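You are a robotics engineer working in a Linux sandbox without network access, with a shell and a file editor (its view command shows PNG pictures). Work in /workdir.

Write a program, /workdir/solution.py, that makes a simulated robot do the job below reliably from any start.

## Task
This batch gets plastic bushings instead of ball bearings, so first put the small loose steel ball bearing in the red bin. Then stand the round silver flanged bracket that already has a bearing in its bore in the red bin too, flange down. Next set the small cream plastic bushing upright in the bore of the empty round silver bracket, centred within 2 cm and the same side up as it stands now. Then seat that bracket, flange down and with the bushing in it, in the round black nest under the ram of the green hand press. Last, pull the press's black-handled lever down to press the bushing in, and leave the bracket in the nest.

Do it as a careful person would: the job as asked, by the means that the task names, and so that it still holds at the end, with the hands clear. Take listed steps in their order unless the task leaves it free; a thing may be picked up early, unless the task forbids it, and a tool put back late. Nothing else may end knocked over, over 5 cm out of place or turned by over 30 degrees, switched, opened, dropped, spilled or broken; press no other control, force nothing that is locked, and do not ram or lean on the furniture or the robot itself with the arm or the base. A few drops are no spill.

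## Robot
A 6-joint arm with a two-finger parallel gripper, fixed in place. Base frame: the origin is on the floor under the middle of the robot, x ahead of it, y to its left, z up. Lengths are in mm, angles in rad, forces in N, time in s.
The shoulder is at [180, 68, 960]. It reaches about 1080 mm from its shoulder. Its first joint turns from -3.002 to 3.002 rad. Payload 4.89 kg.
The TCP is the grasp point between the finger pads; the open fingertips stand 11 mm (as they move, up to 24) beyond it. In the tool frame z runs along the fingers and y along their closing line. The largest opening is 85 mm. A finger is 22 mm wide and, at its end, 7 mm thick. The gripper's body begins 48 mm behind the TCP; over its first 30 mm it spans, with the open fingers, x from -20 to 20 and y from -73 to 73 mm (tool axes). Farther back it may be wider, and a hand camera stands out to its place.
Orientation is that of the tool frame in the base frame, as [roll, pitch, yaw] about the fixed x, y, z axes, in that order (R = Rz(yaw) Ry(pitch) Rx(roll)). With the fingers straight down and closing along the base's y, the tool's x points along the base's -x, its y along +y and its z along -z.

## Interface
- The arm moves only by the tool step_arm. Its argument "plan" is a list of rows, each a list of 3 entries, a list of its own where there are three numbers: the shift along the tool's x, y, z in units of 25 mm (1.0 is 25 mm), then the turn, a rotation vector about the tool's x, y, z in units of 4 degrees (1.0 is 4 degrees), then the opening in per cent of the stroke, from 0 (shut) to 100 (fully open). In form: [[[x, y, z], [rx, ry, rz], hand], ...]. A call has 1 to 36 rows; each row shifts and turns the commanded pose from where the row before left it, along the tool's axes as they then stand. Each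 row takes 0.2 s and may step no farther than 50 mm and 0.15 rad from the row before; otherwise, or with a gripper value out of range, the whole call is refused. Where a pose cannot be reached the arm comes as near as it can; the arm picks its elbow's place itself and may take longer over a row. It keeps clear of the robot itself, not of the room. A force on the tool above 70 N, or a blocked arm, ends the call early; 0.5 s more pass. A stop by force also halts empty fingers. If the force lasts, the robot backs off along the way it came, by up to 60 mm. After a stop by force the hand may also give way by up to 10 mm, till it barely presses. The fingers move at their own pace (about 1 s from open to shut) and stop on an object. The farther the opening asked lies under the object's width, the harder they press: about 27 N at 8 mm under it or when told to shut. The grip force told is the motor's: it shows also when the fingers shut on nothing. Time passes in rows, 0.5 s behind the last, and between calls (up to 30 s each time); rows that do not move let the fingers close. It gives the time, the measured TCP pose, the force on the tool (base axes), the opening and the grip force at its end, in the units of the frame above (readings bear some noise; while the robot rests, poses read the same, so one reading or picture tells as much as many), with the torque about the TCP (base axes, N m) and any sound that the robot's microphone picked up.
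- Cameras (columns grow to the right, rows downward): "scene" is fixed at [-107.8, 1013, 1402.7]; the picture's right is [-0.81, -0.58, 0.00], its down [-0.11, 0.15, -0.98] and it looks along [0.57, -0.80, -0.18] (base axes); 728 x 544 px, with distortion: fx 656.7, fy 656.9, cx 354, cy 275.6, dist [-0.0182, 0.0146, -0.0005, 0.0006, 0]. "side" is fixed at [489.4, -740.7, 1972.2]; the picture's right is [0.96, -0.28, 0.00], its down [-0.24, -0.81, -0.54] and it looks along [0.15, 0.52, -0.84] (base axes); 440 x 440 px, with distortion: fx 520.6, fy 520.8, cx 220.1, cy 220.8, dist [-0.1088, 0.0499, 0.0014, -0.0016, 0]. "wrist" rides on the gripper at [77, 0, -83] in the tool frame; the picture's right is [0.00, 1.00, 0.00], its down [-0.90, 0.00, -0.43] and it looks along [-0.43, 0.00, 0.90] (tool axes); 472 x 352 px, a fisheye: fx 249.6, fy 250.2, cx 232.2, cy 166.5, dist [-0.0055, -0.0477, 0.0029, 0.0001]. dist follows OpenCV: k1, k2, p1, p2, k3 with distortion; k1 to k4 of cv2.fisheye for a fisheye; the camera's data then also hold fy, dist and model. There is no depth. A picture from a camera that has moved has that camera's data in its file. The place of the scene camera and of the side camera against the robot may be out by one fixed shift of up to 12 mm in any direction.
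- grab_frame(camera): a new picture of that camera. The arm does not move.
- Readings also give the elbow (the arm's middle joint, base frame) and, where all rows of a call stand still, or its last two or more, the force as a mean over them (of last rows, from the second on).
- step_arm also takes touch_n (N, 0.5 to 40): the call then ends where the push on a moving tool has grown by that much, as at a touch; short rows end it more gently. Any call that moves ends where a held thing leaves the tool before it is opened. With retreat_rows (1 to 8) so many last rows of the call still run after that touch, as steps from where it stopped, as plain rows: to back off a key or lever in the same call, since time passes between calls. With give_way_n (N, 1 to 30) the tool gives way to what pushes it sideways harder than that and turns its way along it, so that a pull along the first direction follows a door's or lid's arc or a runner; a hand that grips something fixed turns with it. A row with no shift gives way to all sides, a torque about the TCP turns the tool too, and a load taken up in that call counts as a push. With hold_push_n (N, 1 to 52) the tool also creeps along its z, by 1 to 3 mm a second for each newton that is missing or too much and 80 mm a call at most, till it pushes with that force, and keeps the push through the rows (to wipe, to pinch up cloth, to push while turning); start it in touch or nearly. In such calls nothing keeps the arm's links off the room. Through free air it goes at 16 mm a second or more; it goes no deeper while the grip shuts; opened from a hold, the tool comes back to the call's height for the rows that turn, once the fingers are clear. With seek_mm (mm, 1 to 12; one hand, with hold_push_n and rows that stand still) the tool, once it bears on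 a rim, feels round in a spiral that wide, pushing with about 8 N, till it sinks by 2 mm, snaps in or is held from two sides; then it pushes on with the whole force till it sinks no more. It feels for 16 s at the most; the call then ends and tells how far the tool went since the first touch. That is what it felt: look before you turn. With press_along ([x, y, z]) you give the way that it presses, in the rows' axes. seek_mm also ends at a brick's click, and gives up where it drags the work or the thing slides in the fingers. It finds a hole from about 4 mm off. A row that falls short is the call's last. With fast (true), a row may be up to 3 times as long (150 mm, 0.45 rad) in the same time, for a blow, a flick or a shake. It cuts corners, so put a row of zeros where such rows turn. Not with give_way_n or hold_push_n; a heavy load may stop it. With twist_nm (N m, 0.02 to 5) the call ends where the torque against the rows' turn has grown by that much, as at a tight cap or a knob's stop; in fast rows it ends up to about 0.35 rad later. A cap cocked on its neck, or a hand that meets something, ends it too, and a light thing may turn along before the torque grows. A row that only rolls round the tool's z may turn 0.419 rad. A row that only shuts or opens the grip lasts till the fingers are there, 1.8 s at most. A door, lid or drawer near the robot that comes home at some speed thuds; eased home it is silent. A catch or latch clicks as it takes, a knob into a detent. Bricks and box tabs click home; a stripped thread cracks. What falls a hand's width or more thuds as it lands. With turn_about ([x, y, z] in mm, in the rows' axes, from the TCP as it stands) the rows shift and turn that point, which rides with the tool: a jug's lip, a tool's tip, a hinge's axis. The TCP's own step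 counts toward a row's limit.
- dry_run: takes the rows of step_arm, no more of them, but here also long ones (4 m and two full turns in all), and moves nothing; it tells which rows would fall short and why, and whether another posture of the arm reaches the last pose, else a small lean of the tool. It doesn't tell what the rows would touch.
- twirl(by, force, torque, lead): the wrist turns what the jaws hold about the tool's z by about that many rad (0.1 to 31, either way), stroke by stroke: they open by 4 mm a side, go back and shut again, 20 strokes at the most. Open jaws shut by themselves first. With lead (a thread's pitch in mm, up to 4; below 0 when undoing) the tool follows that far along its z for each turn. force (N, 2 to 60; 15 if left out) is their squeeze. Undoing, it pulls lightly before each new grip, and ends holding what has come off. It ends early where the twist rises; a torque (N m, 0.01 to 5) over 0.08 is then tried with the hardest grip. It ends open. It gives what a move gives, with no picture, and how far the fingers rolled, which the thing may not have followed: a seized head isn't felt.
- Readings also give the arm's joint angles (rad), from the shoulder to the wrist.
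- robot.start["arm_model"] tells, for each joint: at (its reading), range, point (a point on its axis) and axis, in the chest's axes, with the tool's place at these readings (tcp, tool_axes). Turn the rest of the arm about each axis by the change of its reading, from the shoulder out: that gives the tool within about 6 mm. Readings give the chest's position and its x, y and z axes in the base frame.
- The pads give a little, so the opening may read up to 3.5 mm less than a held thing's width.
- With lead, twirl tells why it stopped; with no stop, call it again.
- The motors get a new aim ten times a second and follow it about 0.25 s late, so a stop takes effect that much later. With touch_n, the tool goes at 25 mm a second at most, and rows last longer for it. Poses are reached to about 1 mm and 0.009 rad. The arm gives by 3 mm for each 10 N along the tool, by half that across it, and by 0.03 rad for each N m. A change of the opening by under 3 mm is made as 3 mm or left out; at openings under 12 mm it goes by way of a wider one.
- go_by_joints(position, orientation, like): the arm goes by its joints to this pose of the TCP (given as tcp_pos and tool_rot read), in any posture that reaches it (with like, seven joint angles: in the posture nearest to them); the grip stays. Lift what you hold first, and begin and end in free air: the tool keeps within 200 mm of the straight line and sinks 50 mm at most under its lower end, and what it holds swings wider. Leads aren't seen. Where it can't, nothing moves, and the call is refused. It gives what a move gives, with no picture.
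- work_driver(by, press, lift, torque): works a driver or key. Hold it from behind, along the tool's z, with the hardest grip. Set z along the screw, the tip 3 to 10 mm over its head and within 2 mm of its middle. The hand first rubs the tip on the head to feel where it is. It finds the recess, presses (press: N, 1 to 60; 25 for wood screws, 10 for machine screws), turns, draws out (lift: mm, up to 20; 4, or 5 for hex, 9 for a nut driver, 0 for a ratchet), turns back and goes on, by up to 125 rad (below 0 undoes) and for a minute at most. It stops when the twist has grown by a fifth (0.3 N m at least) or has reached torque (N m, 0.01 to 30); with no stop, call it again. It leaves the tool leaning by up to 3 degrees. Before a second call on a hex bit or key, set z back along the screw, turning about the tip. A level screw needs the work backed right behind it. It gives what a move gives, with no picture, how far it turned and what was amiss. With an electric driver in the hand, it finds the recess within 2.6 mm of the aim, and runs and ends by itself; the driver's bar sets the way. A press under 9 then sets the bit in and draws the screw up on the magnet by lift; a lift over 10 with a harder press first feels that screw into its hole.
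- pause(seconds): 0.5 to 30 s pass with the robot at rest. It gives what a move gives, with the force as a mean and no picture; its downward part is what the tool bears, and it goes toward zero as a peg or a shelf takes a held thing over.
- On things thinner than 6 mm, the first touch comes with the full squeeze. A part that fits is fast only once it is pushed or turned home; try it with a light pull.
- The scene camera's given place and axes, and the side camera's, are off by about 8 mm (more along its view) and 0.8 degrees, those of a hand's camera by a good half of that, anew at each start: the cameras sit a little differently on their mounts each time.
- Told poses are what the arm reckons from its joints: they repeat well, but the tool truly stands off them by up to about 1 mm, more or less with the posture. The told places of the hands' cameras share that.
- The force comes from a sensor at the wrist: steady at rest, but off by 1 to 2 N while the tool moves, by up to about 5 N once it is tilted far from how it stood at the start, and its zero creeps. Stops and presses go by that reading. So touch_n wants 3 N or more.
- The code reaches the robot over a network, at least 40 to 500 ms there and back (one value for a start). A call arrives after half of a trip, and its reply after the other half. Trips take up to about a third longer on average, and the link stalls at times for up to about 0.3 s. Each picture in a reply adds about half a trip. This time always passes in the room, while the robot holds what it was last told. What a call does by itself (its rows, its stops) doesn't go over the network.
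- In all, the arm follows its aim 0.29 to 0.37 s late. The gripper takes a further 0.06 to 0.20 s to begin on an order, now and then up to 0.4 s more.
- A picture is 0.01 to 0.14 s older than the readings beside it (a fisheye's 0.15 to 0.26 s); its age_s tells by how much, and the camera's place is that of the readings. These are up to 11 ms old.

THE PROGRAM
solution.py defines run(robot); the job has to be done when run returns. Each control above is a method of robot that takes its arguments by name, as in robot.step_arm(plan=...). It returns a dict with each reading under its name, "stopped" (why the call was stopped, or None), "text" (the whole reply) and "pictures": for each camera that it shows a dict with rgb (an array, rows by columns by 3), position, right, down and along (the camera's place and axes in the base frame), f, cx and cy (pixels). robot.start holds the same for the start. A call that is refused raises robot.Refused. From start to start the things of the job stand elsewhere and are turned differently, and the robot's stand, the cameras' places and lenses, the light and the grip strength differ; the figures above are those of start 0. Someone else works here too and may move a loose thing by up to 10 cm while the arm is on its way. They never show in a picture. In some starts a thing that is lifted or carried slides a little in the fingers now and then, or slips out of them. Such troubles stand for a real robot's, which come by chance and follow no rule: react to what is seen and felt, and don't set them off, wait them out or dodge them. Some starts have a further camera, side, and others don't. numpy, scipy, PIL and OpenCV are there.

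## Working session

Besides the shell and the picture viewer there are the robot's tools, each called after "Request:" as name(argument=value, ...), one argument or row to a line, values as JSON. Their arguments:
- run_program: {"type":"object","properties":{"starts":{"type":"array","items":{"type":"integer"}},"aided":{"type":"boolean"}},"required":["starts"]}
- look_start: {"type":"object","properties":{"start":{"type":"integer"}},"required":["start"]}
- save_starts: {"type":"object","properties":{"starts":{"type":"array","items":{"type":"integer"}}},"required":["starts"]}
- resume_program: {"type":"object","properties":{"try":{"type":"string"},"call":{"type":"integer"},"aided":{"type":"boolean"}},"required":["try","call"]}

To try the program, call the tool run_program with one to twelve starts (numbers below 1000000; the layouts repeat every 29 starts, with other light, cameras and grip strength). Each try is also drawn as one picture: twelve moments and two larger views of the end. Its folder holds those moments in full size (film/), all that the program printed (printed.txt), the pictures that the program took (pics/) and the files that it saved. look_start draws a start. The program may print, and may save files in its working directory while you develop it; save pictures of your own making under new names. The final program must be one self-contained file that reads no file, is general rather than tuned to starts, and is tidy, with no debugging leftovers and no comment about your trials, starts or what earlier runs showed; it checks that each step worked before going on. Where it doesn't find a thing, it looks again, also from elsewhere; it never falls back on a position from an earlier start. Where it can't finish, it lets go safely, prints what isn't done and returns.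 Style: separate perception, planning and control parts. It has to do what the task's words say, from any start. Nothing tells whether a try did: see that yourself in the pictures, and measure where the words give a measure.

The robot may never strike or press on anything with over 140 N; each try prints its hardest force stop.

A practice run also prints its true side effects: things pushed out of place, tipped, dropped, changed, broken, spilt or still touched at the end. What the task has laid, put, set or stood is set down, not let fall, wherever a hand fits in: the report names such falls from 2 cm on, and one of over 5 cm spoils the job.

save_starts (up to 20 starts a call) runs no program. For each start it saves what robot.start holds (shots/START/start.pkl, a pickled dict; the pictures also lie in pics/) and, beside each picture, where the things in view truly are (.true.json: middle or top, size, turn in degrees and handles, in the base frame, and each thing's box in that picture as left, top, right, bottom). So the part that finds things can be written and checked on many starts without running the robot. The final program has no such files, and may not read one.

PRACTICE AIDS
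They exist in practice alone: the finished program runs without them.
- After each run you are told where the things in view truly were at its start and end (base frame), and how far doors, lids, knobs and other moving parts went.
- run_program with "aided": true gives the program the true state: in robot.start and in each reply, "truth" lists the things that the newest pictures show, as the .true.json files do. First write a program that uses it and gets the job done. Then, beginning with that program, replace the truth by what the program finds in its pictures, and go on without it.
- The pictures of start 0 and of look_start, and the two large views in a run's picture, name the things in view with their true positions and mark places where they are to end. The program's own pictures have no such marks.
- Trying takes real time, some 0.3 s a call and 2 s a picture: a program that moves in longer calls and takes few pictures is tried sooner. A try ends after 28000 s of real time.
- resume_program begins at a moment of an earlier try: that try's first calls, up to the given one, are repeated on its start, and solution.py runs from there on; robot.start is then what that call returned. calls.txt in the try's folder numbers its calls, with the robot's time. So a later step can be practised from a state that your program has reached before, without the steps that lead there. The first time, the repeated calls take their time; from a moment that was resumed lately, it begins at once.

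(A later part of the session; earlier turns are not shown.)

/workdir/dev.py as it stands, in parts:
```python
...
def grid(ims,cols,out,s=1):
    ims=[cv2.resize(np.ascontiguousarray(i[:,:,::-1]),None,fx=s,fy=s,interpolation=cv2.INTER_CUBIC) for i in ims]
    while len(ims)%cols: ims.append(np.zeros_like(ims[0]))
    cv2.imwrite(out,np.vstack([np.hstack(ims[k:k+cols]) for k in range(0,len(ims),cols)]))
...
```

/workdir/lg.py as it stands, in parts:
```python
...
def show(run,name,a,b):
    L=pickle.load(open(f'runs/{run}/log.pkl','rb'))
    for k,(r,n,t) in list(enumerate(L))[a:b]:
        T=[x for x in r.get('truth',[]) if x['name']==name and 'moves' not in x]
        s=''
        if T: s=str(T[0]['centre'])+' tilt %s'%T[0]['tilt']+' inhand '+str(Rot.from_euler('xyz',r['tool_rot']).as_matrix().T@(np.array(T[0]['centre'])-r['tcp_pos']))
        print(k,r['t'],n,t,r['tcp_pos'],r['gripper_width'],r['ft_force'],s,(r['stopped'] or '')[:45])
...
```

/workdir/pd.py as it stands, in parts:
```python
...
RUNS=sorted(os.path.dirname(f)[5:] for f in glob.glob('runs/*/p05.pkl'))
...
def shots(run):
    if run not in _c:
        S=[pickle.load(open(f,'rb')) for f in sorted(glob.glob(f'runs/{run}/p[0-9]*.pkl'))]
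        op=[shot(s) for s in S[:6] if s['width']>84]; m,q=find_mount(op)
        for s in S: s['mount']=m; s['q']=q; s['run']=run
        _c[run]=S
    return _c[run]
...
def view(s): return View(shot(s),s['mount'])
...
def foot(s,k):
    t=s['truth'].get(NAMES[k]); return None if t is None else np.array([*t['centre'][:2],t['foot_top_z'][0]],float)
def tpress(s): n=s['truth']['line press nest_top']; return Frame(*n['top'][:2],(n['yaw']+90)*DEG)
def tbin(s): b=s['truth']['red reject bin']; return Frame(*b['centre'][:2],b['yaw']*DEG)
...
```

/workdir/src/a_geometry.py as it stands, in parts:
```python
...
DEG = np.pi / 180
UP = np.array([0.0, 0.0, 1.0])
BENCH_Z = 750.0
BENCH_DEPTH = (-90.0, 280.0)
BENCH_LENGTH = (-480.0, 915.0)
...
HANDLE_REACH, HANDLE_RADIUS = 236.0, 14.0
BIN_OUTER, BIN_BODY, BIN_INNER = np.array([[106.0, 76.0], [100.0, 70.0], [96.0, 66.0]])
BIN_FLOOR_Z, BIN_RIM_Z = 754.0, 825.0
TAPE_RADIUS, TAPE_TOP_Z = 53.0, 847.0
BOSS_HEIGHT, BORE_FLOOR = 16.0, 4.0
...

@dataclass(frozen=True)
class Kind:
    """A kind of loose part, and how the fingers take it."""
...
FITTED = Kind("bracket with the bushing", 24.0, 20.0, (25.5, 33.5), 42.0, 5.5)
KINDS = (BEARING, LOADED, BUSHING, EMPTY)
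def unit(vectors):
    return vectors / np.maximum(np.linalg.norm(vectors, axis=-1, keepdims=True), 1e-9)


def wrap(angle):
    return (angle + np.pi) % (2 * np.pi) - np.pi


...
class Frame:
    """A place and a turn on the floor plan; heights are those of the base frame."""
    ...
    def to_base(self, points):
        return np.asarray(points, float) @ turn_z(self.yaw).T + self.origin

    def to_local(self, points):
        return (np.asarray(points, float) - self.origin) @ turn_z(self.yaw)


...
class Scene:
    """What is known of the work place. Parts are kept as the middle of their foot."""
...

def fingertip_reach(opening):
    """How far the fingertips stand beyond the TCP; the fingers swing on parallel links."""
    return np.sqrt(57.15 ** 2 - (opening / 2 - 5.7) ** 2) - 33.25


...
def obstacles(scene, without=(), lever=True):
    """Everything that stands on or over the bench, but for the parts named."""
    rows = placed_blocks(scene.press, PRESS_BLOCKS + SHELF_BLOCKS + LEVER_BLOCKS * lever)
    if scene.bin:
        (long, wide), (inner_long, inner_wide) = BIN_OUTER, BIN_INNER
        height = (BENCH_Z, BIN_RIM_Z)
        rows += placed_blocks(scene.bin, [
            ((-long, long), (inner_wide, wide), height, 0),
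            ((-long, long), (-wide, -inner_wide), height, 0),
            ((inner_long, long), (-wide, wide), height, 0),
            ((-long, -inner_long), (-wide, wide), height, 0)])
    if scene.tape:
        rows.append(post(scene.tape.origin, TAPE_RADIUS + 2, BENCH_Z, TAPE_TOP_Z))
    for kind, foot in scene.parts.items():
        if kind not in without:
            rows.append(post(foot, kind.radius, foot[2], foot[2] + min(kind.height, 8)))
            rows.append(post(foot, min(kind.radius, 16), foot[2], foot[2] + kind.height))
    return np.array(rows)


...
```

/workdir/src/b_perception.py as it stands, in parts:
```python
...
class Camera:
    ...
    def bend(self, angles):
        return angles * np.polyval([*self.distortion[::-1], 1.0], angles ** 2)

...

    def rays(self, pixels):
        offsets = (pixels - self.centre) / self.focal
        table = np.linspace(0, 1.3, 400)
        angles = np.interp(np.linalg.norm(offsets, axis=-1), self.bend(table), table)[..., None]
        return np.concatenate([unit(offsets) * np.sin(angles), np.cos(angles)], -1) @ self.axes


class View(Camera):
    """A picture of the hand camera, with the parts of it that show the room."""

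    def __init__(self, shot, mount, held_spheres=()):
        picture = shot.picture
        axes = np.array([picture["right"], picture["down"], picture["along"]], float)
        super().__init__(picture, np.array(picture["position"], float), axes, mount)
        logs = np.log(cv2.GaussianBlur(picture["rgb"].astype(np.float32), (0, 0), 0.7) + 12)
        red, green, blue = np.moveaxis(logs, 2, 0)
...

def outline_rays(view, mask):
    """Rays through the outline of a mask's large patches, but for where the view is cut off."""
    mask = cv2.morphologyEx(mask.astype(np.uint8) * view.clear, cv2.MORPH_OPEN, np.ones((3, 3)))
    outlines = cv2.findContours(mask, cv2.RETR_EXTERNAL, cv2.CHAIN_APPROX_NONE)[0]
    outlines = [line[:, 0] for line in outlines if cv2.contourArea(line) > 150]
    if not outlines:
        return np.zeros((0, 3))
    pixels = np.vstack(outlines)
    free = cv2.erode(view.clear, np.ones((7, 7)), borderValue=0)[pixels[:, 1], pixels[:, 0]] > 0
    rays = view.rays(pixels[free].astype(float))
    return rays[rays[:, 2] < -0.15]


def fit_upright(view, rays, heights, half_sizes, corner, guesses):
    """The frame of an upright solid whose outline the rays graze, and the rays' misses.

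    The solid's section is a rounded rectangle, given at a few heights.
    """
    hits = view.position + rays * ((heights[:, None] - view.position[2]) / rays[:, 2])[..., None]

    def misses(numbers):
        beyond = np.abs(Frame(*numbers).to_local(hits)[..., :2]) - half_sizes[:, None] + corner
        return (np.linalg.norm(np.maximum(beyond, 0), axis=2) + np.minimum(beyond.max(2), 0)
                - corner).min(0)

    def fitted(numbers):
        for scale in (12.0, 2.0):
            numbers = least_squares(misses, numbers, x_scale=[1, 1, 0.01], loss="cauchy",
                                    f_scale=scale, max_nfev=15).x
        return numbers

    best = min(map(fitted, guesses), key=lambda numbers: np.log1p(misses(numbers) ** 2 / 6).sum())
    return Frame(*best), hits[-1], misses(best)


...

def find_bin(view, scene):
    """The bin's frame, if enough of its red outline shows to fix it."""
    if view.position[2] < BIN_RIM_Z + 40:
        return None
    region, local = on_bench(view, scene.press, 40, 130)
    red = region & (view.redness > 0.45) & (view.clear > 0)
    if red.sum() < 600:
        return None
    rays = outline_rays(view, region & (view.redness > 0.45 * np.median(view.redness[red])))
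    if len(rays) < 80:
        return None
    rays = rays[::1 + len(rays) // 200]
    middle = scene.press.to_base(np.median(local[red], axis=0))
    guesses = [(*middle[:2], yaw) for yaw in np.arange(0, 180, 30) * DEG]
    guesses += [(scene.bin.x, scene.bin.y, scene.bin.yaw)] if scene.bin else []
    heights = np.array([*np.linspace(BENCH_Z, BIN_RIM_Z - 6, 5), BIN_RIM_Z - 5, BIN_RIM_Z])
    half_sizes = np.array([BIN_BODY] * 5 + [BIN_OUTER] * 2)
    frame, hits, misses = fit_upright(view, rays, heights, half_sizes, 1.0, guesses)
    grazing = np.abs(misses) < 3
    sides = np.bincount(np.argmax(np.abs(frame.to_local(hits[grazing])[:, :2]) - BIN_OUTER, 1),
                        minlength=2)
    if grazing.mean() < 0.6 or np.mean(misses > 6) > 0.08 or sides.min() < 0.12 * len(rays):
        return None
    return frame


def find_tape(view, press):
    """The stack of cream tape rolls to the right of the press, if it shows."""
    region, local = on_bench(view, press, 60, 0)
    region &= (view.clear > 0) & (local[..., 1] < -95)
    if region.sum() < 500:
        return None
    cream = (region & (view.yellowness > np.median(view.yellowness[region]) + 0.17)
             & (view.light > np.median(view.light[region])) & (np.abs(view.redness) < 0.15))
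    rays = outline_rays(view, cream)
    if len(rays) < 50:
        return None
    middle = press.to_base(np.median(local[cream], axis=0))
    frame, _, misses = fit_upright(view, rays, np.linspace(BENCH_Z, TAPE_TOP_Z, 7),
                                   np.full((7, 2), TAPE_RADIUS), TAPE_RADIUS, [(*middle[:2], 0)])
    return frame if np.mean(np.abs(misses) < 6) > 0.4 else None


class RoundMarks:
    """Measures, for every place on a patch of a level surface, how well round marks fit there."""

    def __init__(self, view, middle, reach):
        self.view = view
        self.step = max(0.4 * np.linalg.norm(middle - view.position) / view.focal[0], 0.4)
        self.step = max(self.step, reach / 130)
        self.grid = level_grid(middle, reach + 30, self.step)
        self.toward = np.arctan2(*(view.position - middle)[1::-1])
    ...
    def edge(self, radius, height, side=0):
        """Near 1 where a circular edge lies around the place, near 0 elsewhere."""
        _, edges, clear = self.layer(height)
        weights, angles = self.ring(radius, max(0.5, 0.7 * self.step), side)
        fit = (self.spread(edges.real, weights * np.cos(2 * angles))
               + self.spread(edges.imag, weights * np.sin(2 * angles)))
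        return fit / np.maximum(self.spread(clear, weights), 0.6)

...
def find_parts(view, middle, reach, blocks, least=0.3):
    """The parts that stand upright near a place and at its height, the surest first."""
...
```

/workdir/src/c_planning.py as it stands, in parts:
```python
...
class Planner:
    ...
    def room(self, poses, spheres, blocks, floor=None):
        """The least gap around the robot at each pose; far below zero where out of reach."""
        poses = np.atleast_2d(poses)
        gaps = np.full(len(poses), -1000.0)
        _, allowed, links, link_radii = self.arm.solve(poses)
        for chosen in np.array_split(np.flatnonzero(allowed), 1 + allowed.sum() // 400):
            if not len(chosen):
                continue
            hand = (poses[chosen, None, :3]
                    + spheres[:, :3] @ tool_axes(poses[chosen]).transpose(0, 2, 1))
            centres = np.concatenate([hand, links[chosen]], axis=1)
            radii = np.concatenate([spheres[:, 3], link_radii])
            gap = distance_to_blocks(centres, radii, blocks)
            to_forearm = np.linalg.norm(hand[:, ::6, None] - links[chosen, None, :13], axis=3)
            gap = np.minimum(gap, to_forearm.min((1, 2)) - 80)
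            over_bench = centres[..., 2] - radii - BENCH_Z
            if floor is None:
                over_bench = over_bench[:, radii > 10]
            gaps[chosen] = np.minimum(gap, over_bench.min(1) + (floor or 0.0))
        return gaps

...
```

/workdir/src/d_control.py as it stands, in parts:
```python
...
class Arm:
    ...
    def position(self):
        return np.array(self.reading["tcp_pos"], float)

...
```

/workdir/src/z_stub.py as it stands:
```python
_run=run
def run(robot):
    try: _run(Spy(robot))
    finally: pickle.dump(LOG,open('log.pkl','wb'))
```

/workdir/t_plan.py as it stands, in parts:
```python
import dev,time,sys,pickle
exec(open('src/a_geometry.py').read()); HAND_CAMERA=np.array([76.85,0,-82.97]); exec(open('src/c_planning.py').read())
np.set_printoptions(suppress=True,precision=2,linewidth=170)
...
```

```bash
cd /workdir; python - <<'E'
s=open('src/b_perception.py').read()
a=s.index("def fit_upright("); b=s.index("class RoundMarks:")
s=s[:a]+'''def find_bin(view, scene):
    """The bin's frame, if enough of its red outline shows to fix it."""
    if view.position[2] < BIN_RIM_Z + 40:
        return None

    def hits_at(rays, height):
        return view.position + rays * (height - view.position[2]) / np.minimum(rays[..., 2:], -1e-3)

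    places = hits_at(view.rays(np.dstack(np.indices(view.light.shape)[::-1])), BENCH_Z + 40)
    region = over_bench(scene.press, places, (0, 130))
    red = region & (view.redness > 0.45) & (view.clear > 0)
    if red.sum() < 600:
        return None
    rays = outline_rays(view, region & (view.redness > 0.45 * np.median(view.redness[red])))
    if len(rays) < 80:
        return None
    heights = [*np.linspace(BENCH_Z, BIN_RIM_Z - 6, 5), BIN_RIM_Z - 5, BIN_RIM_Z]
    half_sizes = np.array([BIN_BODY] * 5 + [BIN_OUTER] * 2)[:, None]
    hits = np.array([hits_at(rays[::1 + len(rays) // 200], height) for height in heights])

    def misses(numbers):
        """How far each ray passes outside the bin; a ray of its outline just grazes it."""
        beyond = np.abs(Frame(*numbers).to_local(hits)[..., :2]) - half_sizes
        return (np.linalg.norm(np.maximum(beyond, 0), axis=2) + np.minimum(beyond.max(2), 0)).min(0)

    def fitted(numbers):
        for scale in (12.0, 2.0):
            numbers = least_squares(misses, numbers, x_scale=[1, 1, 0.01], loss="cauchy",
                                    f_scale=scale, max_nfev=15).x
        return numbers

    guesses = [(*np.median(places[red], axis=0)[:2], yaw) for yaw in np.arange(0, 180, 30) * DEG]
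    guesses += [(scene.bin.x, scene.bin.y, scene.bin.yaw)] if scene.bin else []
    best = min(map(fitted, guesses), key=lambda numbers: np.log1p(misses(numbers) ** 2 / 6).sum())
    frame, grazing = Frame(*best), np.abs(misses(best)) < 3
    local = frame.to_local(hits[-1, grazing])[:, :2]
    ends = np.argmax(np.abs(local) - BIN_OUTER, axis=1) == 0
    sides = np.bincount(2 * ends + (np.where(ends, *local.T) > 0), minlength=4)
    if grazing.mean() < 0.6 or np.mean(misses(best) > 6) > 0.08 or np.sort(sides)[1] < 8:
        return None
    return frame


'''+s[b:]
s=s.replace('''@dataclass
class Sighting:''','''def find_tape(view, press):
    """The stack of cream tape rolls to the right of the press, if it shows."""
    marks = RoundMarks(view, press.to_base([40, -240, BENCH_Z]), 170)
    top = TAPE_TOP_Z - BENCH_Z
    scores = (marks.edge(TAPE_HOLE, top) + marks.edge(TAPE_RADIUS, top, -1)
              + marks.edge(TAPE_RADIUS, 0, 1)) / 3
    scores *= press.to_local(marks.grid)[..., 1] < -120
    x, y, _ = marks.grid[np.unravel_index(np.argmax(scores), scores.shape)]
    return Frame(x, y, 0.0) if scores.max() > 0.3 else None


@dataclass
class Sighting:''')
open('src/b_perception.py','w').write(s)
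g=open('src/a_geometry.py').read().replace("TAPE_RADIUS, TAPE_TOP_Z = 53.0, 847.0","TAPE_RADIUS, TAPE_HOLE, TAPE_TOP_Z = 52.0, 38.0, 846.0").replace("TAPE_RADIUS + 2,","TAPE_RADIUS + 3,")
g=g.replace('''def fingertip_reach''','''def over_bench(press, points, margins=(0, 0)):
    """Whether points lie over the bench, with its depth widened at the front and the back."""
    u, v, _ = np.moveaxis(press.to_local(points), -1, 0)
    return ((u > BENCH_DEPTH[0] - margins[0]) & (u < BENCH_DEPTH[1] + margins[1])
            & (v > BENCH_LENGTH[0]) & (v < BENCH_LENGTH[1]))


def fingertip_reach''')
open('src/a_geometry.py','w').write(g)
c=open('src/c_planning.py').read().replace("over_bench","headroom"); open('src/c_planning.py','w').write(c)
E
cat > t_bin.py <<'E'
from pd import *
def d(a,b): return np.r_[b.to_local(a.origin)[:2],wrap(2*(a.yaw-b.yaw))/2/DEG]
for r in RUNS if len(sys.argv)<2 else [r for r in RUNS if r.startswith(sys.argv[1])]:
    S=shots(r); T=tpress(S[0]); tt=[s['truth'].get('tape roll') for s in S]; tt=[t for t in tt if t][0]['centre']
    tp=[find_tape(view(s),T) for s in S[:3]]; E=[]; none=[]; bad=[]
    for n,s in enumerate(S):
        f=find_bin(view(s),Scene(T))
        if f is None: none.append(s['tag']) if s['tag'][:3] in('ove','bin') and s['tag']!='overnest' else 0; continue
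        e=d(f,tbin(s)); E.append(e)
        if np.abs(e).max()>3.5: bad.append((n,s['tag'],e.round().tolist()))
    print(r,[None if t is None else (t.origin-tt)[:2].round().tolist() for t in tp],len(E),len(S),np.abs(E).mean(0),none,bad,flush=True)
E
python t_bin.py
```

```text
008_start0 [[-1.0, 1.0], [-2.0, -1.0], [1.0, 2.0]] 7 31 [1.23 0.81 0.44] [] []
009_start1 [[1.0, -3.0], [-2.0, -2.0], [-3.0, -3.0]] 9 42 [2.84 1.58 0.25] ['bin loaded bracket'] [(0, 'over', [-4.0, 0.0, -0.0]), (1, 'nestA', [-4.0, -2.0, -0.0]), (4, 'survey', [-4.0, 1.0, 0.0])]
010_start15 [[-1.0, -0.0], [-1.0, -0.0], [-3.0, -3.0]] 10 34 [1.07 1.   0.36] [] []
010_start16 [[1.0, -0.0], [-0.0, -0.0], [-0.0, 1.0]] 12 36 [0.63 1.89 0.35] [] [(35, 'end', [-1.0, 4.0, 1.0])]
010_start19 [[1.0, -0.0], [-0.0, -0.0], [1.0, 1.0]] 6 34 [0.95 2.43 0.59] ['bin loaded bracket'] [(1, 'nestA', [1.0, 4.0, -0.0])]
010_start23 [[-2.0, 0.0], [-1.0, 0.0], [-3.0, 1.0]] 11 22 [0.81 0.7  0.31] [] []
010_start25 [[1.0, -1.0], [-0.0, 1.0], [-0.0, 1.0]] 9 34 [1.26 1.58 0.54] [] []
010_start5 [[-0.0, 1.0], [1.0, -5.0], [3.0, 1.0]] 10 41 [1.67 0.83 0.25] ['bin loaded bracket'] []
```

```bash
cd /workdir; python - <<'E'
s=open('src/b_perception.py').read()
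a=s.index("def outline_rays("); b=s.index("class RoundMarks:")
s=s[:a]+'''class BinOutline:
    """The outline of the red patch over the bench in one picture, as rays that graze the bin."""

    HEIGHTS = [*np.linspace(BENCH_Z, BIN_RIM_Z - 6, 5), BIN_RIM_Z - 5, BIN_RIM_Z]
    HALF_SIZES = np.array([BIN_BODY] * 5 + [BIN_OUTER] * 2)[:, None]

    def __init__(self, view, press):
        self.hits = None
        places = view.places(np.dstack(np.indices(view.light.shape)[::-1]), BENCH_Z + 40)
        region = over_bench(press, places, (0, 130)) & (view.clear > 0)
        red = region & (view.redness > 0.45)
        if red.sum() < 600 or view.position[2] < BIN_RIM_Z + 40:
            return
        mask = region & (view.redness > 0.45 * np.median(view.redness[red]))
        mask = cv2.morphologyEx(mask.astype(np.uint8), cv2.MORPH_OPEN, np.ones((3, 3)))
        lines = cv2.findContours(mask, cv2.RETR_EXTERNAL, cv2.CHAIN_APPROX_NONE)[0]
        largest = max(map(cv2.contourArea, lines), default=0)
        pixels = [line[:, 0] for line in lines if cv2.contourArea(line) > max(largest / 8, 300)]
        pixels = np.vstack([np.zeros((0, 2), int), *pixels])
        inner = cv2.erode(region.astype(np.uint8), np.ones((7, 7)), borderValue=0)
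        pixels = pixels[inner[pixels[:, 1], pixels[:, 0]] > 0]
        if len(pixels) >= 80:
            pixels = pixels[::1 + len(pixels) // 200]
            self.hits = np.array([view.places(pixels, height) for height in self.HEIGHTS])
            self.middle = np.median(places[red], axis=0)

    def misses(self, frame):
        """How far each ray passes outside the bin, were it to stand there."""
        beyond = np.abs(frame.to_local(self.hits)[..., :2]) - self.HALF_SIZES
        return (np.linalg.norm(np.maximum(beyond, 0), axis=2) + np.minimum(beyond.max(2), 0)).min(0)

    def contradicts(self, frame):
        return self.hits is not None and np.mean(self.misses(frame) > 7) > 0.1

    def confirms(self, frame):
        return (self.hits is not None and not self.contradicts(frame)
                and np.mean(np.abs(self.misses(frame)) < 5) > 0.5)

    def fit(self, known=None):
        """The bin's frame, if three of its sides show."""
        if self.hits is None:
            return None
        guesses = [(*self.middle[:2], yaw) for yaw in np.arange(0, 180, 30) * DEG]
        if known and self.confirms(known):
            guesses = [(known.x, known.y, known.yaw)]
        fits = []
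        for numbers in guesses:
            for scale in (12.0, 2.0):
                fit = least_squares(lambda numbers: self.misses(Frame(*numbers)), numbers,
                                    x_scale=[1, 1, 0.01], loss="cauchy", f_scale=scale, max_nfev=15)
                numbers = fit.x
            fits.append(fit)
        frame = Frame(*min(fits, key=lambda fit: fit.cost).x)
        grazing = np.abs(self.misses(frame)) < 3
        local = frame.to_local(self.hits[-1, grazing])[:, :2]
        at_ends = np.argmax(np.abs(local) - BIN_OUTER, axis=1) == 0
        sides = np.bincount(2 * at_ends + (np.where(at_ends, *local.T) > 0), minlength=4)
        good = grazing.mean() > 0.6 and np.sort(sides)[1] >= 8 and not self.contradicts(frame)
        return frame if good else None


'''+s[b:]
a=s.index("    def rays(self, pixels):"); b=s.index("class View(")
s=s[:a]+'''    def places(self, pixels, height):
        """Where the rays through pixels meet a level; far away for those that do not."""
        offsets = (pixels - self.centre) / self.focal
        table = np.linspace(0, 1.3, 400)
        angles = np.interp(np.linalg.norm(offsets, axis=-1), self.bend(table), table)[..., None]
        rays = np.concatenate([unit(offsets) * np.sin(angles), np.cos(angles)], -1) @ self.axes
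        return self.position + rays * (height - self.position[2]) / np.minimum(rays[..., 2:], -1e-3)


'''+s[b:]
open('src/b_perception.py','w').write(s)
g=open('src/a_geometry.py').read().replace("[96.0, 66.0]","[95.0, 65.0]"); open('src/a_geometry.py','w').write(g)
E
cat > t_bin.py <<'E'
from pd import *
def d(a,b): return np.r_[b.to_local(a.origin)[:2],wrap(2*(a.yaw-b.yaw))/2/DEG]
for r in RUNS if len(sys.argv)<2 else [r for r in RUNS if r.startswith(sys.argv[1])]:
    S=shots(r); T=tpress(S[0]); E=[]; none=[]; bad=[]; con=[]
    for n,s in enumerate(S):
        B=BinOutline(view(s),T); f=B.fit()
        if B.contradicts(tbin(s)): con.append((n,s['tag']))
        if s['tag'][:4]=='bin ' and not B.confirms(tbin(s)): none.append(n)
        if f is None: continue
        e=d(f,tbin(s)); E.append(e)
        if np.abs(e).max()>4: bad.append((n,s['tag'],e.round().tolist()))
    print(r,len(E),len(S),np.abs(E).mean(0),'unconfirmed',none,'contra',con,bad,flush=True)
E
cat > t_parts.py <<'E'
from pd import *
for r in RUNS if len(sys.argv)<2 else [r for r in RUNS if r.startswith(sys.argv[1])]:
    S=shots(r); T=tpress(S[0]); best={}; false=[]; t0=time.time(); n=0
    for j,s in enumerate(S):
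        if s['tag'][:5] not in('surve','close','hover') or s['tag']=='hover empty bracket': continue
        sc=Scene(T,tbin(s)); v=view(s); n+=1
        if s['tag']=='survey': mid=v.places(v.centre+[0,-10],750.); reach=230
        else: k=[k for k in KINDS if s['tag'].endswith(k.label)][0]; mid=foot(s,k)*[1,1,0]+750*UP; reach=115 if s['tag'][0]=='c' else 25
        for p in find_parts(v,mid,reach,obstacles(sc),.22):
            if not over_bench(T,p.foot): continue
            near=[k for k in KINDS if foot(s,k) is not None and np.linalg.norm(foot(s,k)-p.foot)<6]
            if p.kind in near or (p.kind is FITTED and len(near)==2): best.setdefault((s['tag'][:2],p.kind.label[:3]),[]).append(round(p.score*100))
            else: false.append((j,s['tag'][:2],p.kind.label[:3],round(p.score*100),[k.label[:3] for k in near] or T.to_local(p.foot)[:2].round().tolist()))
    print(r,'%.1fs'%((time.time()-t0)/n),' '.join('%s.%s:%d-%d'%(*k,min(v),max(v)) for k,v in sorted(best.items())),'FALSE',false,flush=True)
E
python t_bin.py > v/bin.txt & python t_parts.py; wait; cat v/bin.txt
```

```text
008_start0 0.5s cl.bal:60-60 cl.bra:70-70 cl.bus:67-70 cl.emp:72-72 cl.loa:64-65 ho.bal:53-53 ho.bus:57-57 ho.loa:65-65 su.bal:63-63 su.bus:58-58 su.emp:56-62 su.loa:52-60 FALSE [(3, 'su', 'bus', 45, [-79.0, 142.0]), (4, 'su', 'bal', 29, [158.0, 512.0]), (4, 'su', 'emp', 28, [110.0, 468.0]), (4, 'su', 'bal', 26, [50.0, 554.0]), (5, 'su', 'bus', 27, [213.0, 339.0]), (5, 'su', 'bra', 27, [214.0, 642.0]), (5, 'su', 'bra', 24, [198.0, 369.0]), (5, 'su', 'emp', 23, [108.0, 398.0]), (8, 'cl', 'bus', 40, [-80.0, 143.0]), (14, 'cl', 'bus', 41, [-80.0, 142.0])]
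009_start1 0.5s cl.bal:60-64 cl.bra:67-67 cl.bus:63-64 cl.emp:72-72 cl.loa:58-60 ho.bal:62-67 ho.bus:59-59 ho.loa:48-48 su.bal:41-58 su.bus:26-59 su.emp:45-60 su.loa:43-51 FALSE [(3, 'su', 'bus', 39, [-78.0, 142.0]), (3, 'su', 'bus', 25, [216.0, 327.0]), (3, 'su', 'bra', 22, [205.0, 297.0]), (4, 'su', 'emp', 28, [28.0, 303.0]), (4, 'su', 'bal', 22, [50.0, 569.0]), (5, 'su', 'emp', 22, [114.0, 348.0])]
010_start15 0.5s cl.bal:56-56 cl.bra:62-62 cl.bus:46-62 cl.emp:64-67 cl.loa:68-70 ho.bal:59-59 ho.bus:58-58 ho.loa:69-69 su.bal:40-40 su.bus:51-65 su.emp:60-65 su.loa:56-65 FALSE [(3, 'su', 'bus', 39, [-79.0, 143.0]), (3, 'su', 'bus', 29, [209.0, 329.0]), (3, 'su', 'bus', 24, [184.0, 289.0]), (3, 'su', 'bal', 23, [181.0, -10.0]), (3, 'su', 'bus', 22, [185.0, 306.0]), (4, 'su', 'bal', 26, [125.0, 298.0]), (6, 'cl', 'bus', 33, [-79.0, 148.0]), (25, 'cl', 'bus', 34, [-79.0, 146.0])]
010_start16 0.5s cl.bal:64-64 cl.bra:68-68 cl.emp:61-63 cl.loa:71-71 ho.bal:70-70 ho.bus:56-56 ho.loa:58-58 su.bus:55-55 su.emp:54-59 FALSE [(3, 'su', 'bus', 37, [-78.0, 142.0]), (3, 'su', 'emp', 23, [-66.0, 297.0]), (4, 'su', 'loa', 31, ['bal']), (4, 'su', 'bal', 28, [97.0, 258.0]), (5, 'su', 'bra', 33, ['bus']), (6, 'cl', 'loa', 29, ['bal']), (7, 'cl', 'bra', 25, ['bus']), (9, 'cl', 'loa', 38, ['bal']), (11, 'cl', 'bus', 29, [-80.0, 149.0]), (21, 'cl', 'bra', 25, ['bus']), (21, 'cl', 'bal', 23, [20.0, 396.0])]
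010_start19 0.5s cl.bra:70-70 cl.bus:61-62 cl.emp:74-74 cl.loa:72-73 ho.bus:55-55 ho.loa:71-71 su.bus:65-65 su.emp:60-66 su.loa:63-63 FALSE [(3, 'su', 'bus', 40, [-79.0, 142.0]), (3, 'su', 'bal', 23, [181.0, -9.0]), (4, 'su', 'loa', 32, ['bal']), (4, 'su', 'emp', 24, [199.0, 494.0]), (4, 'su', 'bal', 23, [213.0, 155.0]), (8, 'cl', 'bus', 40, [-79.0, 141.0]), (9, 'cl', 'loa', 34, ['bal']), (10, 'ho', 'loa', 28, [-81.0, 348.0]), (14, 'cl', 'bus', 38, [-79.0, 141.0])]
010_start23 0.5s cl.bal:65-65 cl.bus:65-66 cl.emp:63-64 cl.loa:64-70 ho.bal:71-71 ho.bus:60-60 ho.loa:64-64 su.bal:48-55 su.bus:45-64 su.emp:59-62 su.loa:46-46 FALSE [(3, 'su', 'bus', 40, [-80.0, 143.0]), (4, 'su', 'bra', 39, ['loa']), (5, 'su', 'bra', 28, [194.0, 366.0]), (5, 'su', 'bus', 27, [209.0, 337.0]), (5, 'su', 'emp', 23, [251.0, 481.0]), (6, 'cl', 'bus', 22, [158.0, 186.0]), (9, 'cl', 'bus', 32, [-83.0, 145.0]), (14, 'cl', 'bus', 28, [73.0, 161.0])]
010_start25 0.5s cl.bal:61-61 cl.bra:65-65 cl.bus:58-61 cl.emp:66-66 cl.loa:65-70 ho.bal:70-70 ho.bus:51-51 ho.loa:57-57 su.bal:37-37 su.bus:56-59 su.emp:52-59 FALSE [(3, 'su', 'emp', 39, ['loa']), (3, 'su', 'bus', 38, [-78.0, 142.0]), (4, 'su', 'emp', 24, [189.0, 358.0]), (4, 'su', 'emp', 22, [232.0, 229.0]), (25, 'cl', 'bus', 32, [119.0, 316.0])]
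010_start5 0.5s cl.bal:53-66 cl.bra:70-70 cl.bus:69-77 cl.emp:72-72 cl.loa:68-71 ho.bal:72-72 ho.bus:55-57 ho.loa:64-64 su.bal:60-60 su.emp:36-60 FALSE [(3, 'su', 'emp', 65, ['loa']), (3, 'su', 'bal', 23, [75.0, 183.0]), (4, 'su', 'bus', 30, [198.0, 164.0]), (4, 'su', 'bal', 24, [106.0, 279.0]), (4, 'su', 'bal', 24, [-32.0, 517.0]), (4, 'su', 'bra', 23, [184.0, 194.0]), (4, 'su', 'bal', 22, [244.0, 251.0]), (5, 'su', 'bra', 32, ['bus']), (7, 'cl', 'bra', 28, ['bus']), (26, 'cl', 'bra', 23, [84.0, 475.0])]
008_start0 7 31 [1.28 0.8  0.5 ] unconfirmed [] contra [] []
009_start1 10 42 [2.71 1.57 0.27] unconfirmed [] contra [(7, 'close bushing'), (27, 'close bushing'), (28, 'hover bushing'), (29, 'held bushing'), (39, 'seated2')] []
010_start15 10 34 [1.09 1.04 0.37] unconfirmed [] contra [(31, 'seated2')] []
010_start16 11 36 [0.63 1.71 0.33] unconfirmed [] contra [(33, 'seated2')] []
010_start19 6 34 [0.93 2.47 0.57] unconfirmed [] contra [(20, 'hover bushing')] [(1, 'nestA', [1.0, 4.0, -0.0])]
010_start23 11 22 [0.82 0.71 0.32] unconfirmed [] contra [] []
010_start25 7 34 [0.99 1.9  0.33] unconfirmed [] contra [(31, 'seated2')] []
010_start5 13 41 [1.59 1.01 0.31] unconfirmed [] contra [(35, 'before')] []
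```

```bash
cd /workdir && ls && cat build.sh && wc -l src/* && cat src/a_geometry.py
```

```text
S.npy
build.sh
cal_1.npy
cal_11.npy
cal_19.npy
cal_29.npy
cal_6.npy
cal_8.npy
cals.pkl
dev.py
explib.py
fing.py
fing2.py
lg.py
mont.py
pd.py
pics
runs
sfm.py
shots
solution.py
src
start0
summ.py
t_bin.py
t_cal.py
t_feat.py
t_feat2.py
t_lever.py
t_near.py
t_ov.py
t_parts.py
t_plan.py
t_press.py
t_rings.py
v
#!/bin/bash
# build.sh stub | dev | final
cd /workdir/src
case $1 in
 stub) F="a_geometry.py b_stub.py c_planning.py d_control.py z_stub.py";;
 dev) F="a_geometry.py b_perception.py c_planning.py d_control.py z_dev.py";;
 *) F="a_geometry.py b_perception.py c_planning.py d_control.py";;
esac
python - $F <<'P'
import sys
open('../solution.py','w').write('\n\n\n'.join(open(f).read().strip('\n') for f in sys.argv[1:])+'\n')
P
cd ..; python -c "import solution" && wc -l solution.py
  207 src/a_geometry.py
  389 src/b_perception.py
   33 src/b_stub.py
  370 src/c_planning.py
  359 src/d_control.py
    4 src/z_stub.py
 1362 total
"""Change a hand press station over from ball bearings to plastic bushings.

The loose bearing and the loaded bracket go in the red bin, the bushing goes in the empty
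bracket, that bracket goes in the press's nest, and the lever is pulled.

The file has four parts: shapes, perception, planning and control. Lengths are in mm and angles
in rad, in the robot's base frame. The press's own frame has its origin on the floor under the
nest, its first axis pointing into the bench and its second axis to the left.
"""
from dataclasses import dataclass, field
from itertools import product

import cv2
import numpy as np
from scipy.optimize import least_squares
from scipy.spatial.transform import Rotation


class Trouble(Exception):
    """A step cannot go on as planned."""


# ======================================================================================
# Shapes
# ======================================================================================

DEG = np.pi / 180
UP = np.array([0.0, 0.0, 1.0])

BENCH_Z = 750.0
BENCH_DEPTH = (-90.0, 280.0)
BENCH_LENGTH = (-480.0, 915.0)
PRESS_BASE_Z = 785.0
NEST_Z, NEST_RADIUS, NEST_RIM = 800.0, 48.0, 6.0
LEVER_PIVOT = np.array([30.0, -55.0, 1100.0])
LEVER_LEAN, LEVER_TRAVEL = 10 * DEG, 100 * DEG
HANDLE_REACH, HANDLE_RADIUS = 236.0, 14.0
BIN_OUTER, BIN_BODY, BIN_INNER = np.array([[106.0, 76.0], [100.0, 70.0], [95.0, 65.0]])
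BIN_FLOOR_Z, BIN_RIM_Z = 754.0, 825.0
TAPE_RADIUS, TAPE_HOLE, TAPE_TOP_Z = 52.0, 38.0, 846.0
BOSS_HEIGHT, BORE_FLOOR = 16.0, 4.0

# Fixed things in the press's frame: spans along its three axes, and the corner radius.
PRESS_BLOCKS = [
    ((-80, 160), (-80, 80), (BENCH_Z, PRESS_BASE_Z), 5),      # base
    ((-70, -54), (-70, -54), (PRESS_BASE_Z, 795), 8),         # bolt
    ((-70, -54), (54, 70), (PRESS_BASE_Z, 795), 8),           # bolt
    ((-48, 48), (-48, 48), (PRESS_BASE_Z, NEST_Z), 48),       # nest
    ((78, 134), (-28, 28), (PRESS_BASE_Z, 842), 28),          # collar
    ((87, 125), (-19, 19), (842, 1216), 19),                  # column
    ((-11, 11), (-11, 11), (855, 1196), 11),                  # ram
    ((-32, 152), (-34, 34), (1050, 1152), 5),                 # head
    ((8, 52), (-70, -30), (1078, 1122), 0),                   # lever hub
]
LEVER_BLOCKS = [
    ((22, 58), (-62, -48), (1100, 1210), 0),
    ((40, 76), (-62, -48), (1210, 1300), 0),
    ((50, 98), (-70, -40), (1300, 1406), 0),
]
SHELF_BLOCKS = [
    ((115, 900), (-460, 765), (1248, 1288), 0),               # board
    ((115, 900), (700, 765), (1198, 1250), 0),                # side beam
    ((115, 900), (-460, -395), (1198, 1250), 0),              # side beam
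    ((180, 900), (-450, 740), (1288, 1490), 0),               # instruments
    ((156, 210), (660, 715), (BENCH_Z, 1250), 0),             # leg
    ((156, 210), (-410, -355), (BENCH_Z, 1250), 0),           # leg
    ((345, 900), (-900, 1400), (BENCH_Z, 800), 0),            # goods on the conveyor
]


@dataclass(frozen=True)
class Kind:
    """A kind of loose part, and how the fingers take it."""
    label: str
    radius: float
    height: float
    widths: tuple        # the range of openings that mean it is held
    opening: float       # opening of the fingers around it
    tip_height: float    # height of the fingertips over its foot


BEARING = Kind("ball bearing", 11.0, 8.0, (18.5, 24.0), 34.0, 2.0)
LOADED = Kind("loaded bracket", 24.0, 22.0, (25.5, 33.5), 42.0, 6.0)
BUSHING = Kind("bushing", 10.0, 16.0, (16.0, 22.0), 32.0, 8.0)
EMPTY = Kind("empty bracket", 24.0, 16.0, (25.5, 33.5), 42.0, 6.0)
FITTED = Kind("bracket with the bushing", 24.0, 20.0, (25.5, 33.5), 42.0, 5.5)
KINDS = (BEARING, LOADED, BUSHING, EMPTY)


def unit(vectors):
    return vectors / np.maximum(np.linalg.norm(vectors, axis=-1, keepdims=True), 1e-9)


def wrap(angle):
    return (angle + np.pi) % (2 * np.pi) - np.pi


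def turn_z(angle):
    return Rotation.from_rotvec(angle * UP).as_matrix()


@dataclass
class Frame:
    """A place and a turn on the floor plan; heights are those of the base frame."""
    x: float
    y: float
    yaw: float

    @property
    def origin(self):
        return np.array([self.x, self.y, 0.0])

    def to_base(self, points):
        return np.asarray(points, float) @ turn_z(self.yaw).T + self.origin

    def to_local(self, points):
        return (np.asarray(points, float) - self.origin) @ turn_z(self.yaw)


@dataclass
class Scene:
    """What is known of the work place. Parts are kept as the middle of their foot."""
    press: Frame = None
    bin: Frame = None
    tape: Frame = None
    parts: dict = field(default_factory=dict)


def over_bench(press, points, margins=(0, 0)):
    """Whether points lie over the bench, with its depth widened at the front and the back."""
    u, v, _ = np.moveaxis(press.to_local(points), -1, 0)
    return ((u > BENCH_DEPTH[0] - margins[0]) & (u < BENCH_DEPTH[1] + margins[1])
            & (v > BENCH_LENGTH[0]) & (v < BENCH_LENGTH[1]))


def fingertip_reach(opening):
    """How far the fingertips stand beyond the TCP; the fingers swing on parallel links."""
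    return np.sqrt(57.15 ** 2 - (opening / 2 - 5.7) ** 2) - 33.25


def hand_spheres(opening):
    """Spheres [x, y, z, radius] that fill the hand, in the tool's frame."""
    gap, tip = opening / 2, fingertip_reach(opening)
    side = [(x, gap + 3.5, tip - back, 3.5)
            for x in (-8, -2.7, 2.7, 8) for back in (3.2, 8, 14, 20, 27, 34)]
    side += [(0, gap + 6.5, tip - back, 7) for back in (14, 22, 31)]
    knuckle = np.linspace((gap + 7.5, tip - 47), (12.7, -82), 4)
    side += [(x, y, z, 8) for x in (-12, 0, 12) for y, z in knuckle]
    link = np.linspace((gap + 26, tip - 50), (55 + 0.11 * opening, -66 - 0.3 * opening), 6)
    side += [(x, y, z, 7.5) for x in (-7, 7) for y, z in [*link, (gap + 17, tip - 48)]]
    side += [(0, 16, -63, 16), (0, 28, -82, 16), (-45, 8, -97, 12), (-45, 8, -116, 12),
             (83, 5, -102, 20), (25, 10, -108, 12), (10, 25, -108, 12), (-10, 25, -108, 12)]
    middle = [(55, 0, -120, 12)] + [(0, 0, z, 40) for z in (-125, -150, -175, -200)]
    return np.vstack([side, np.array(side) * [1, -1, 1, 1], middle])


def placed_blocks(frame, blocks):
    """Upright blocks as rows of [middle, half sizes, corner radius, yaw]."""
    rows = []
    for *spans, corner in blocks:
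        spans = np.array(spans, float)
        rows.append([*frame.to_base(spans.mean(1)), *np.ptp(spans, axis=1) / 2, corner, frame.yaw])
    return rows


def post(place, radius, bottom, top):
    return [place[0], place[1], (bottom + top) / 2, radius, radius, (top - bottom) / 2, radius, 0]


def obstacles(scene, without=(), lever=True):
    """Everything that stands on or over the bench, but for the parts named."""
    rows = placed_blocks(scene.press, PRESS_BLOCKS + SHELF_BLOCKS + LEVER_BLOCKS * lever)
    if scene.bin:
        (long, wide), (inner_long, inner_wide) = BIN_OUTER, BIN_INNER
        height = (BENCH_Z, BIN_RIM_Z)
        rows += placed_blocks(scene.bin, [
            ((-long, long), (inner_wide, wide), height, 0),
            ((-long, long), (-wide, -inner_wide), height, 0),
            ((inner_long, long), (-wide, wide), height, 0),
            ((-long, -inner_long), (-wide, wide), height, 0)])
    if scene.tape:
        rows.append(post(scene.tape.origin, TAPE_RADIUS + 3, BENCH_Z, TAPE_TOP_Z))
    for kind, foot in scene.parts.items():
        if kind not in without:
            rows.append(post(foot, kind.radius, foot[2], foot[2] + min(kind.height, 8)))
            rows.append(post(foot, min(kind.radius, 16), foot[2], foot[2] + kind.height))
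    return np.array(rows)


def distance_to_blocks(centres, radii, blocks, horizon=60.0):
    """The least gap between each set of spheres and the blocks, counted up to a horizon."""
    gaps = np.full(centres.shape[:2], horizon)
    for x, y, z, half_x, half_y, half_z, corner, yaw in blocks:
        over = np.abs(centres[..., 2] - z) - half_z
        near = over - radii < gaps
        cos, sin = np.cos(yaw), np.sin(yaw)
        dx, dy, over = centres[..., 0][near] - x, centres[..., 1][near] - y, over[near]
        along = np.abs(cos * dx + sin * dy) - half_x + corner
        across = np.abs(cos * dy - sin * dx) - half_y + corner
        beside = (np.hypot(np.maximum(along, 0), np.maximum(across, 0))
                  + np.minimum(np.maximum(along, across), 0) - corner)
        gap = (np.hypot(np.maximum(beside, 0), np.maximum(over, 0))
               + np.minimum(np.maximum(beside, over), 0))
        gaps[near] = np.minimum(gaps[near], gap - np.broadcast_to(radii, near.shape)[near])
    return gaps.min(1)
```

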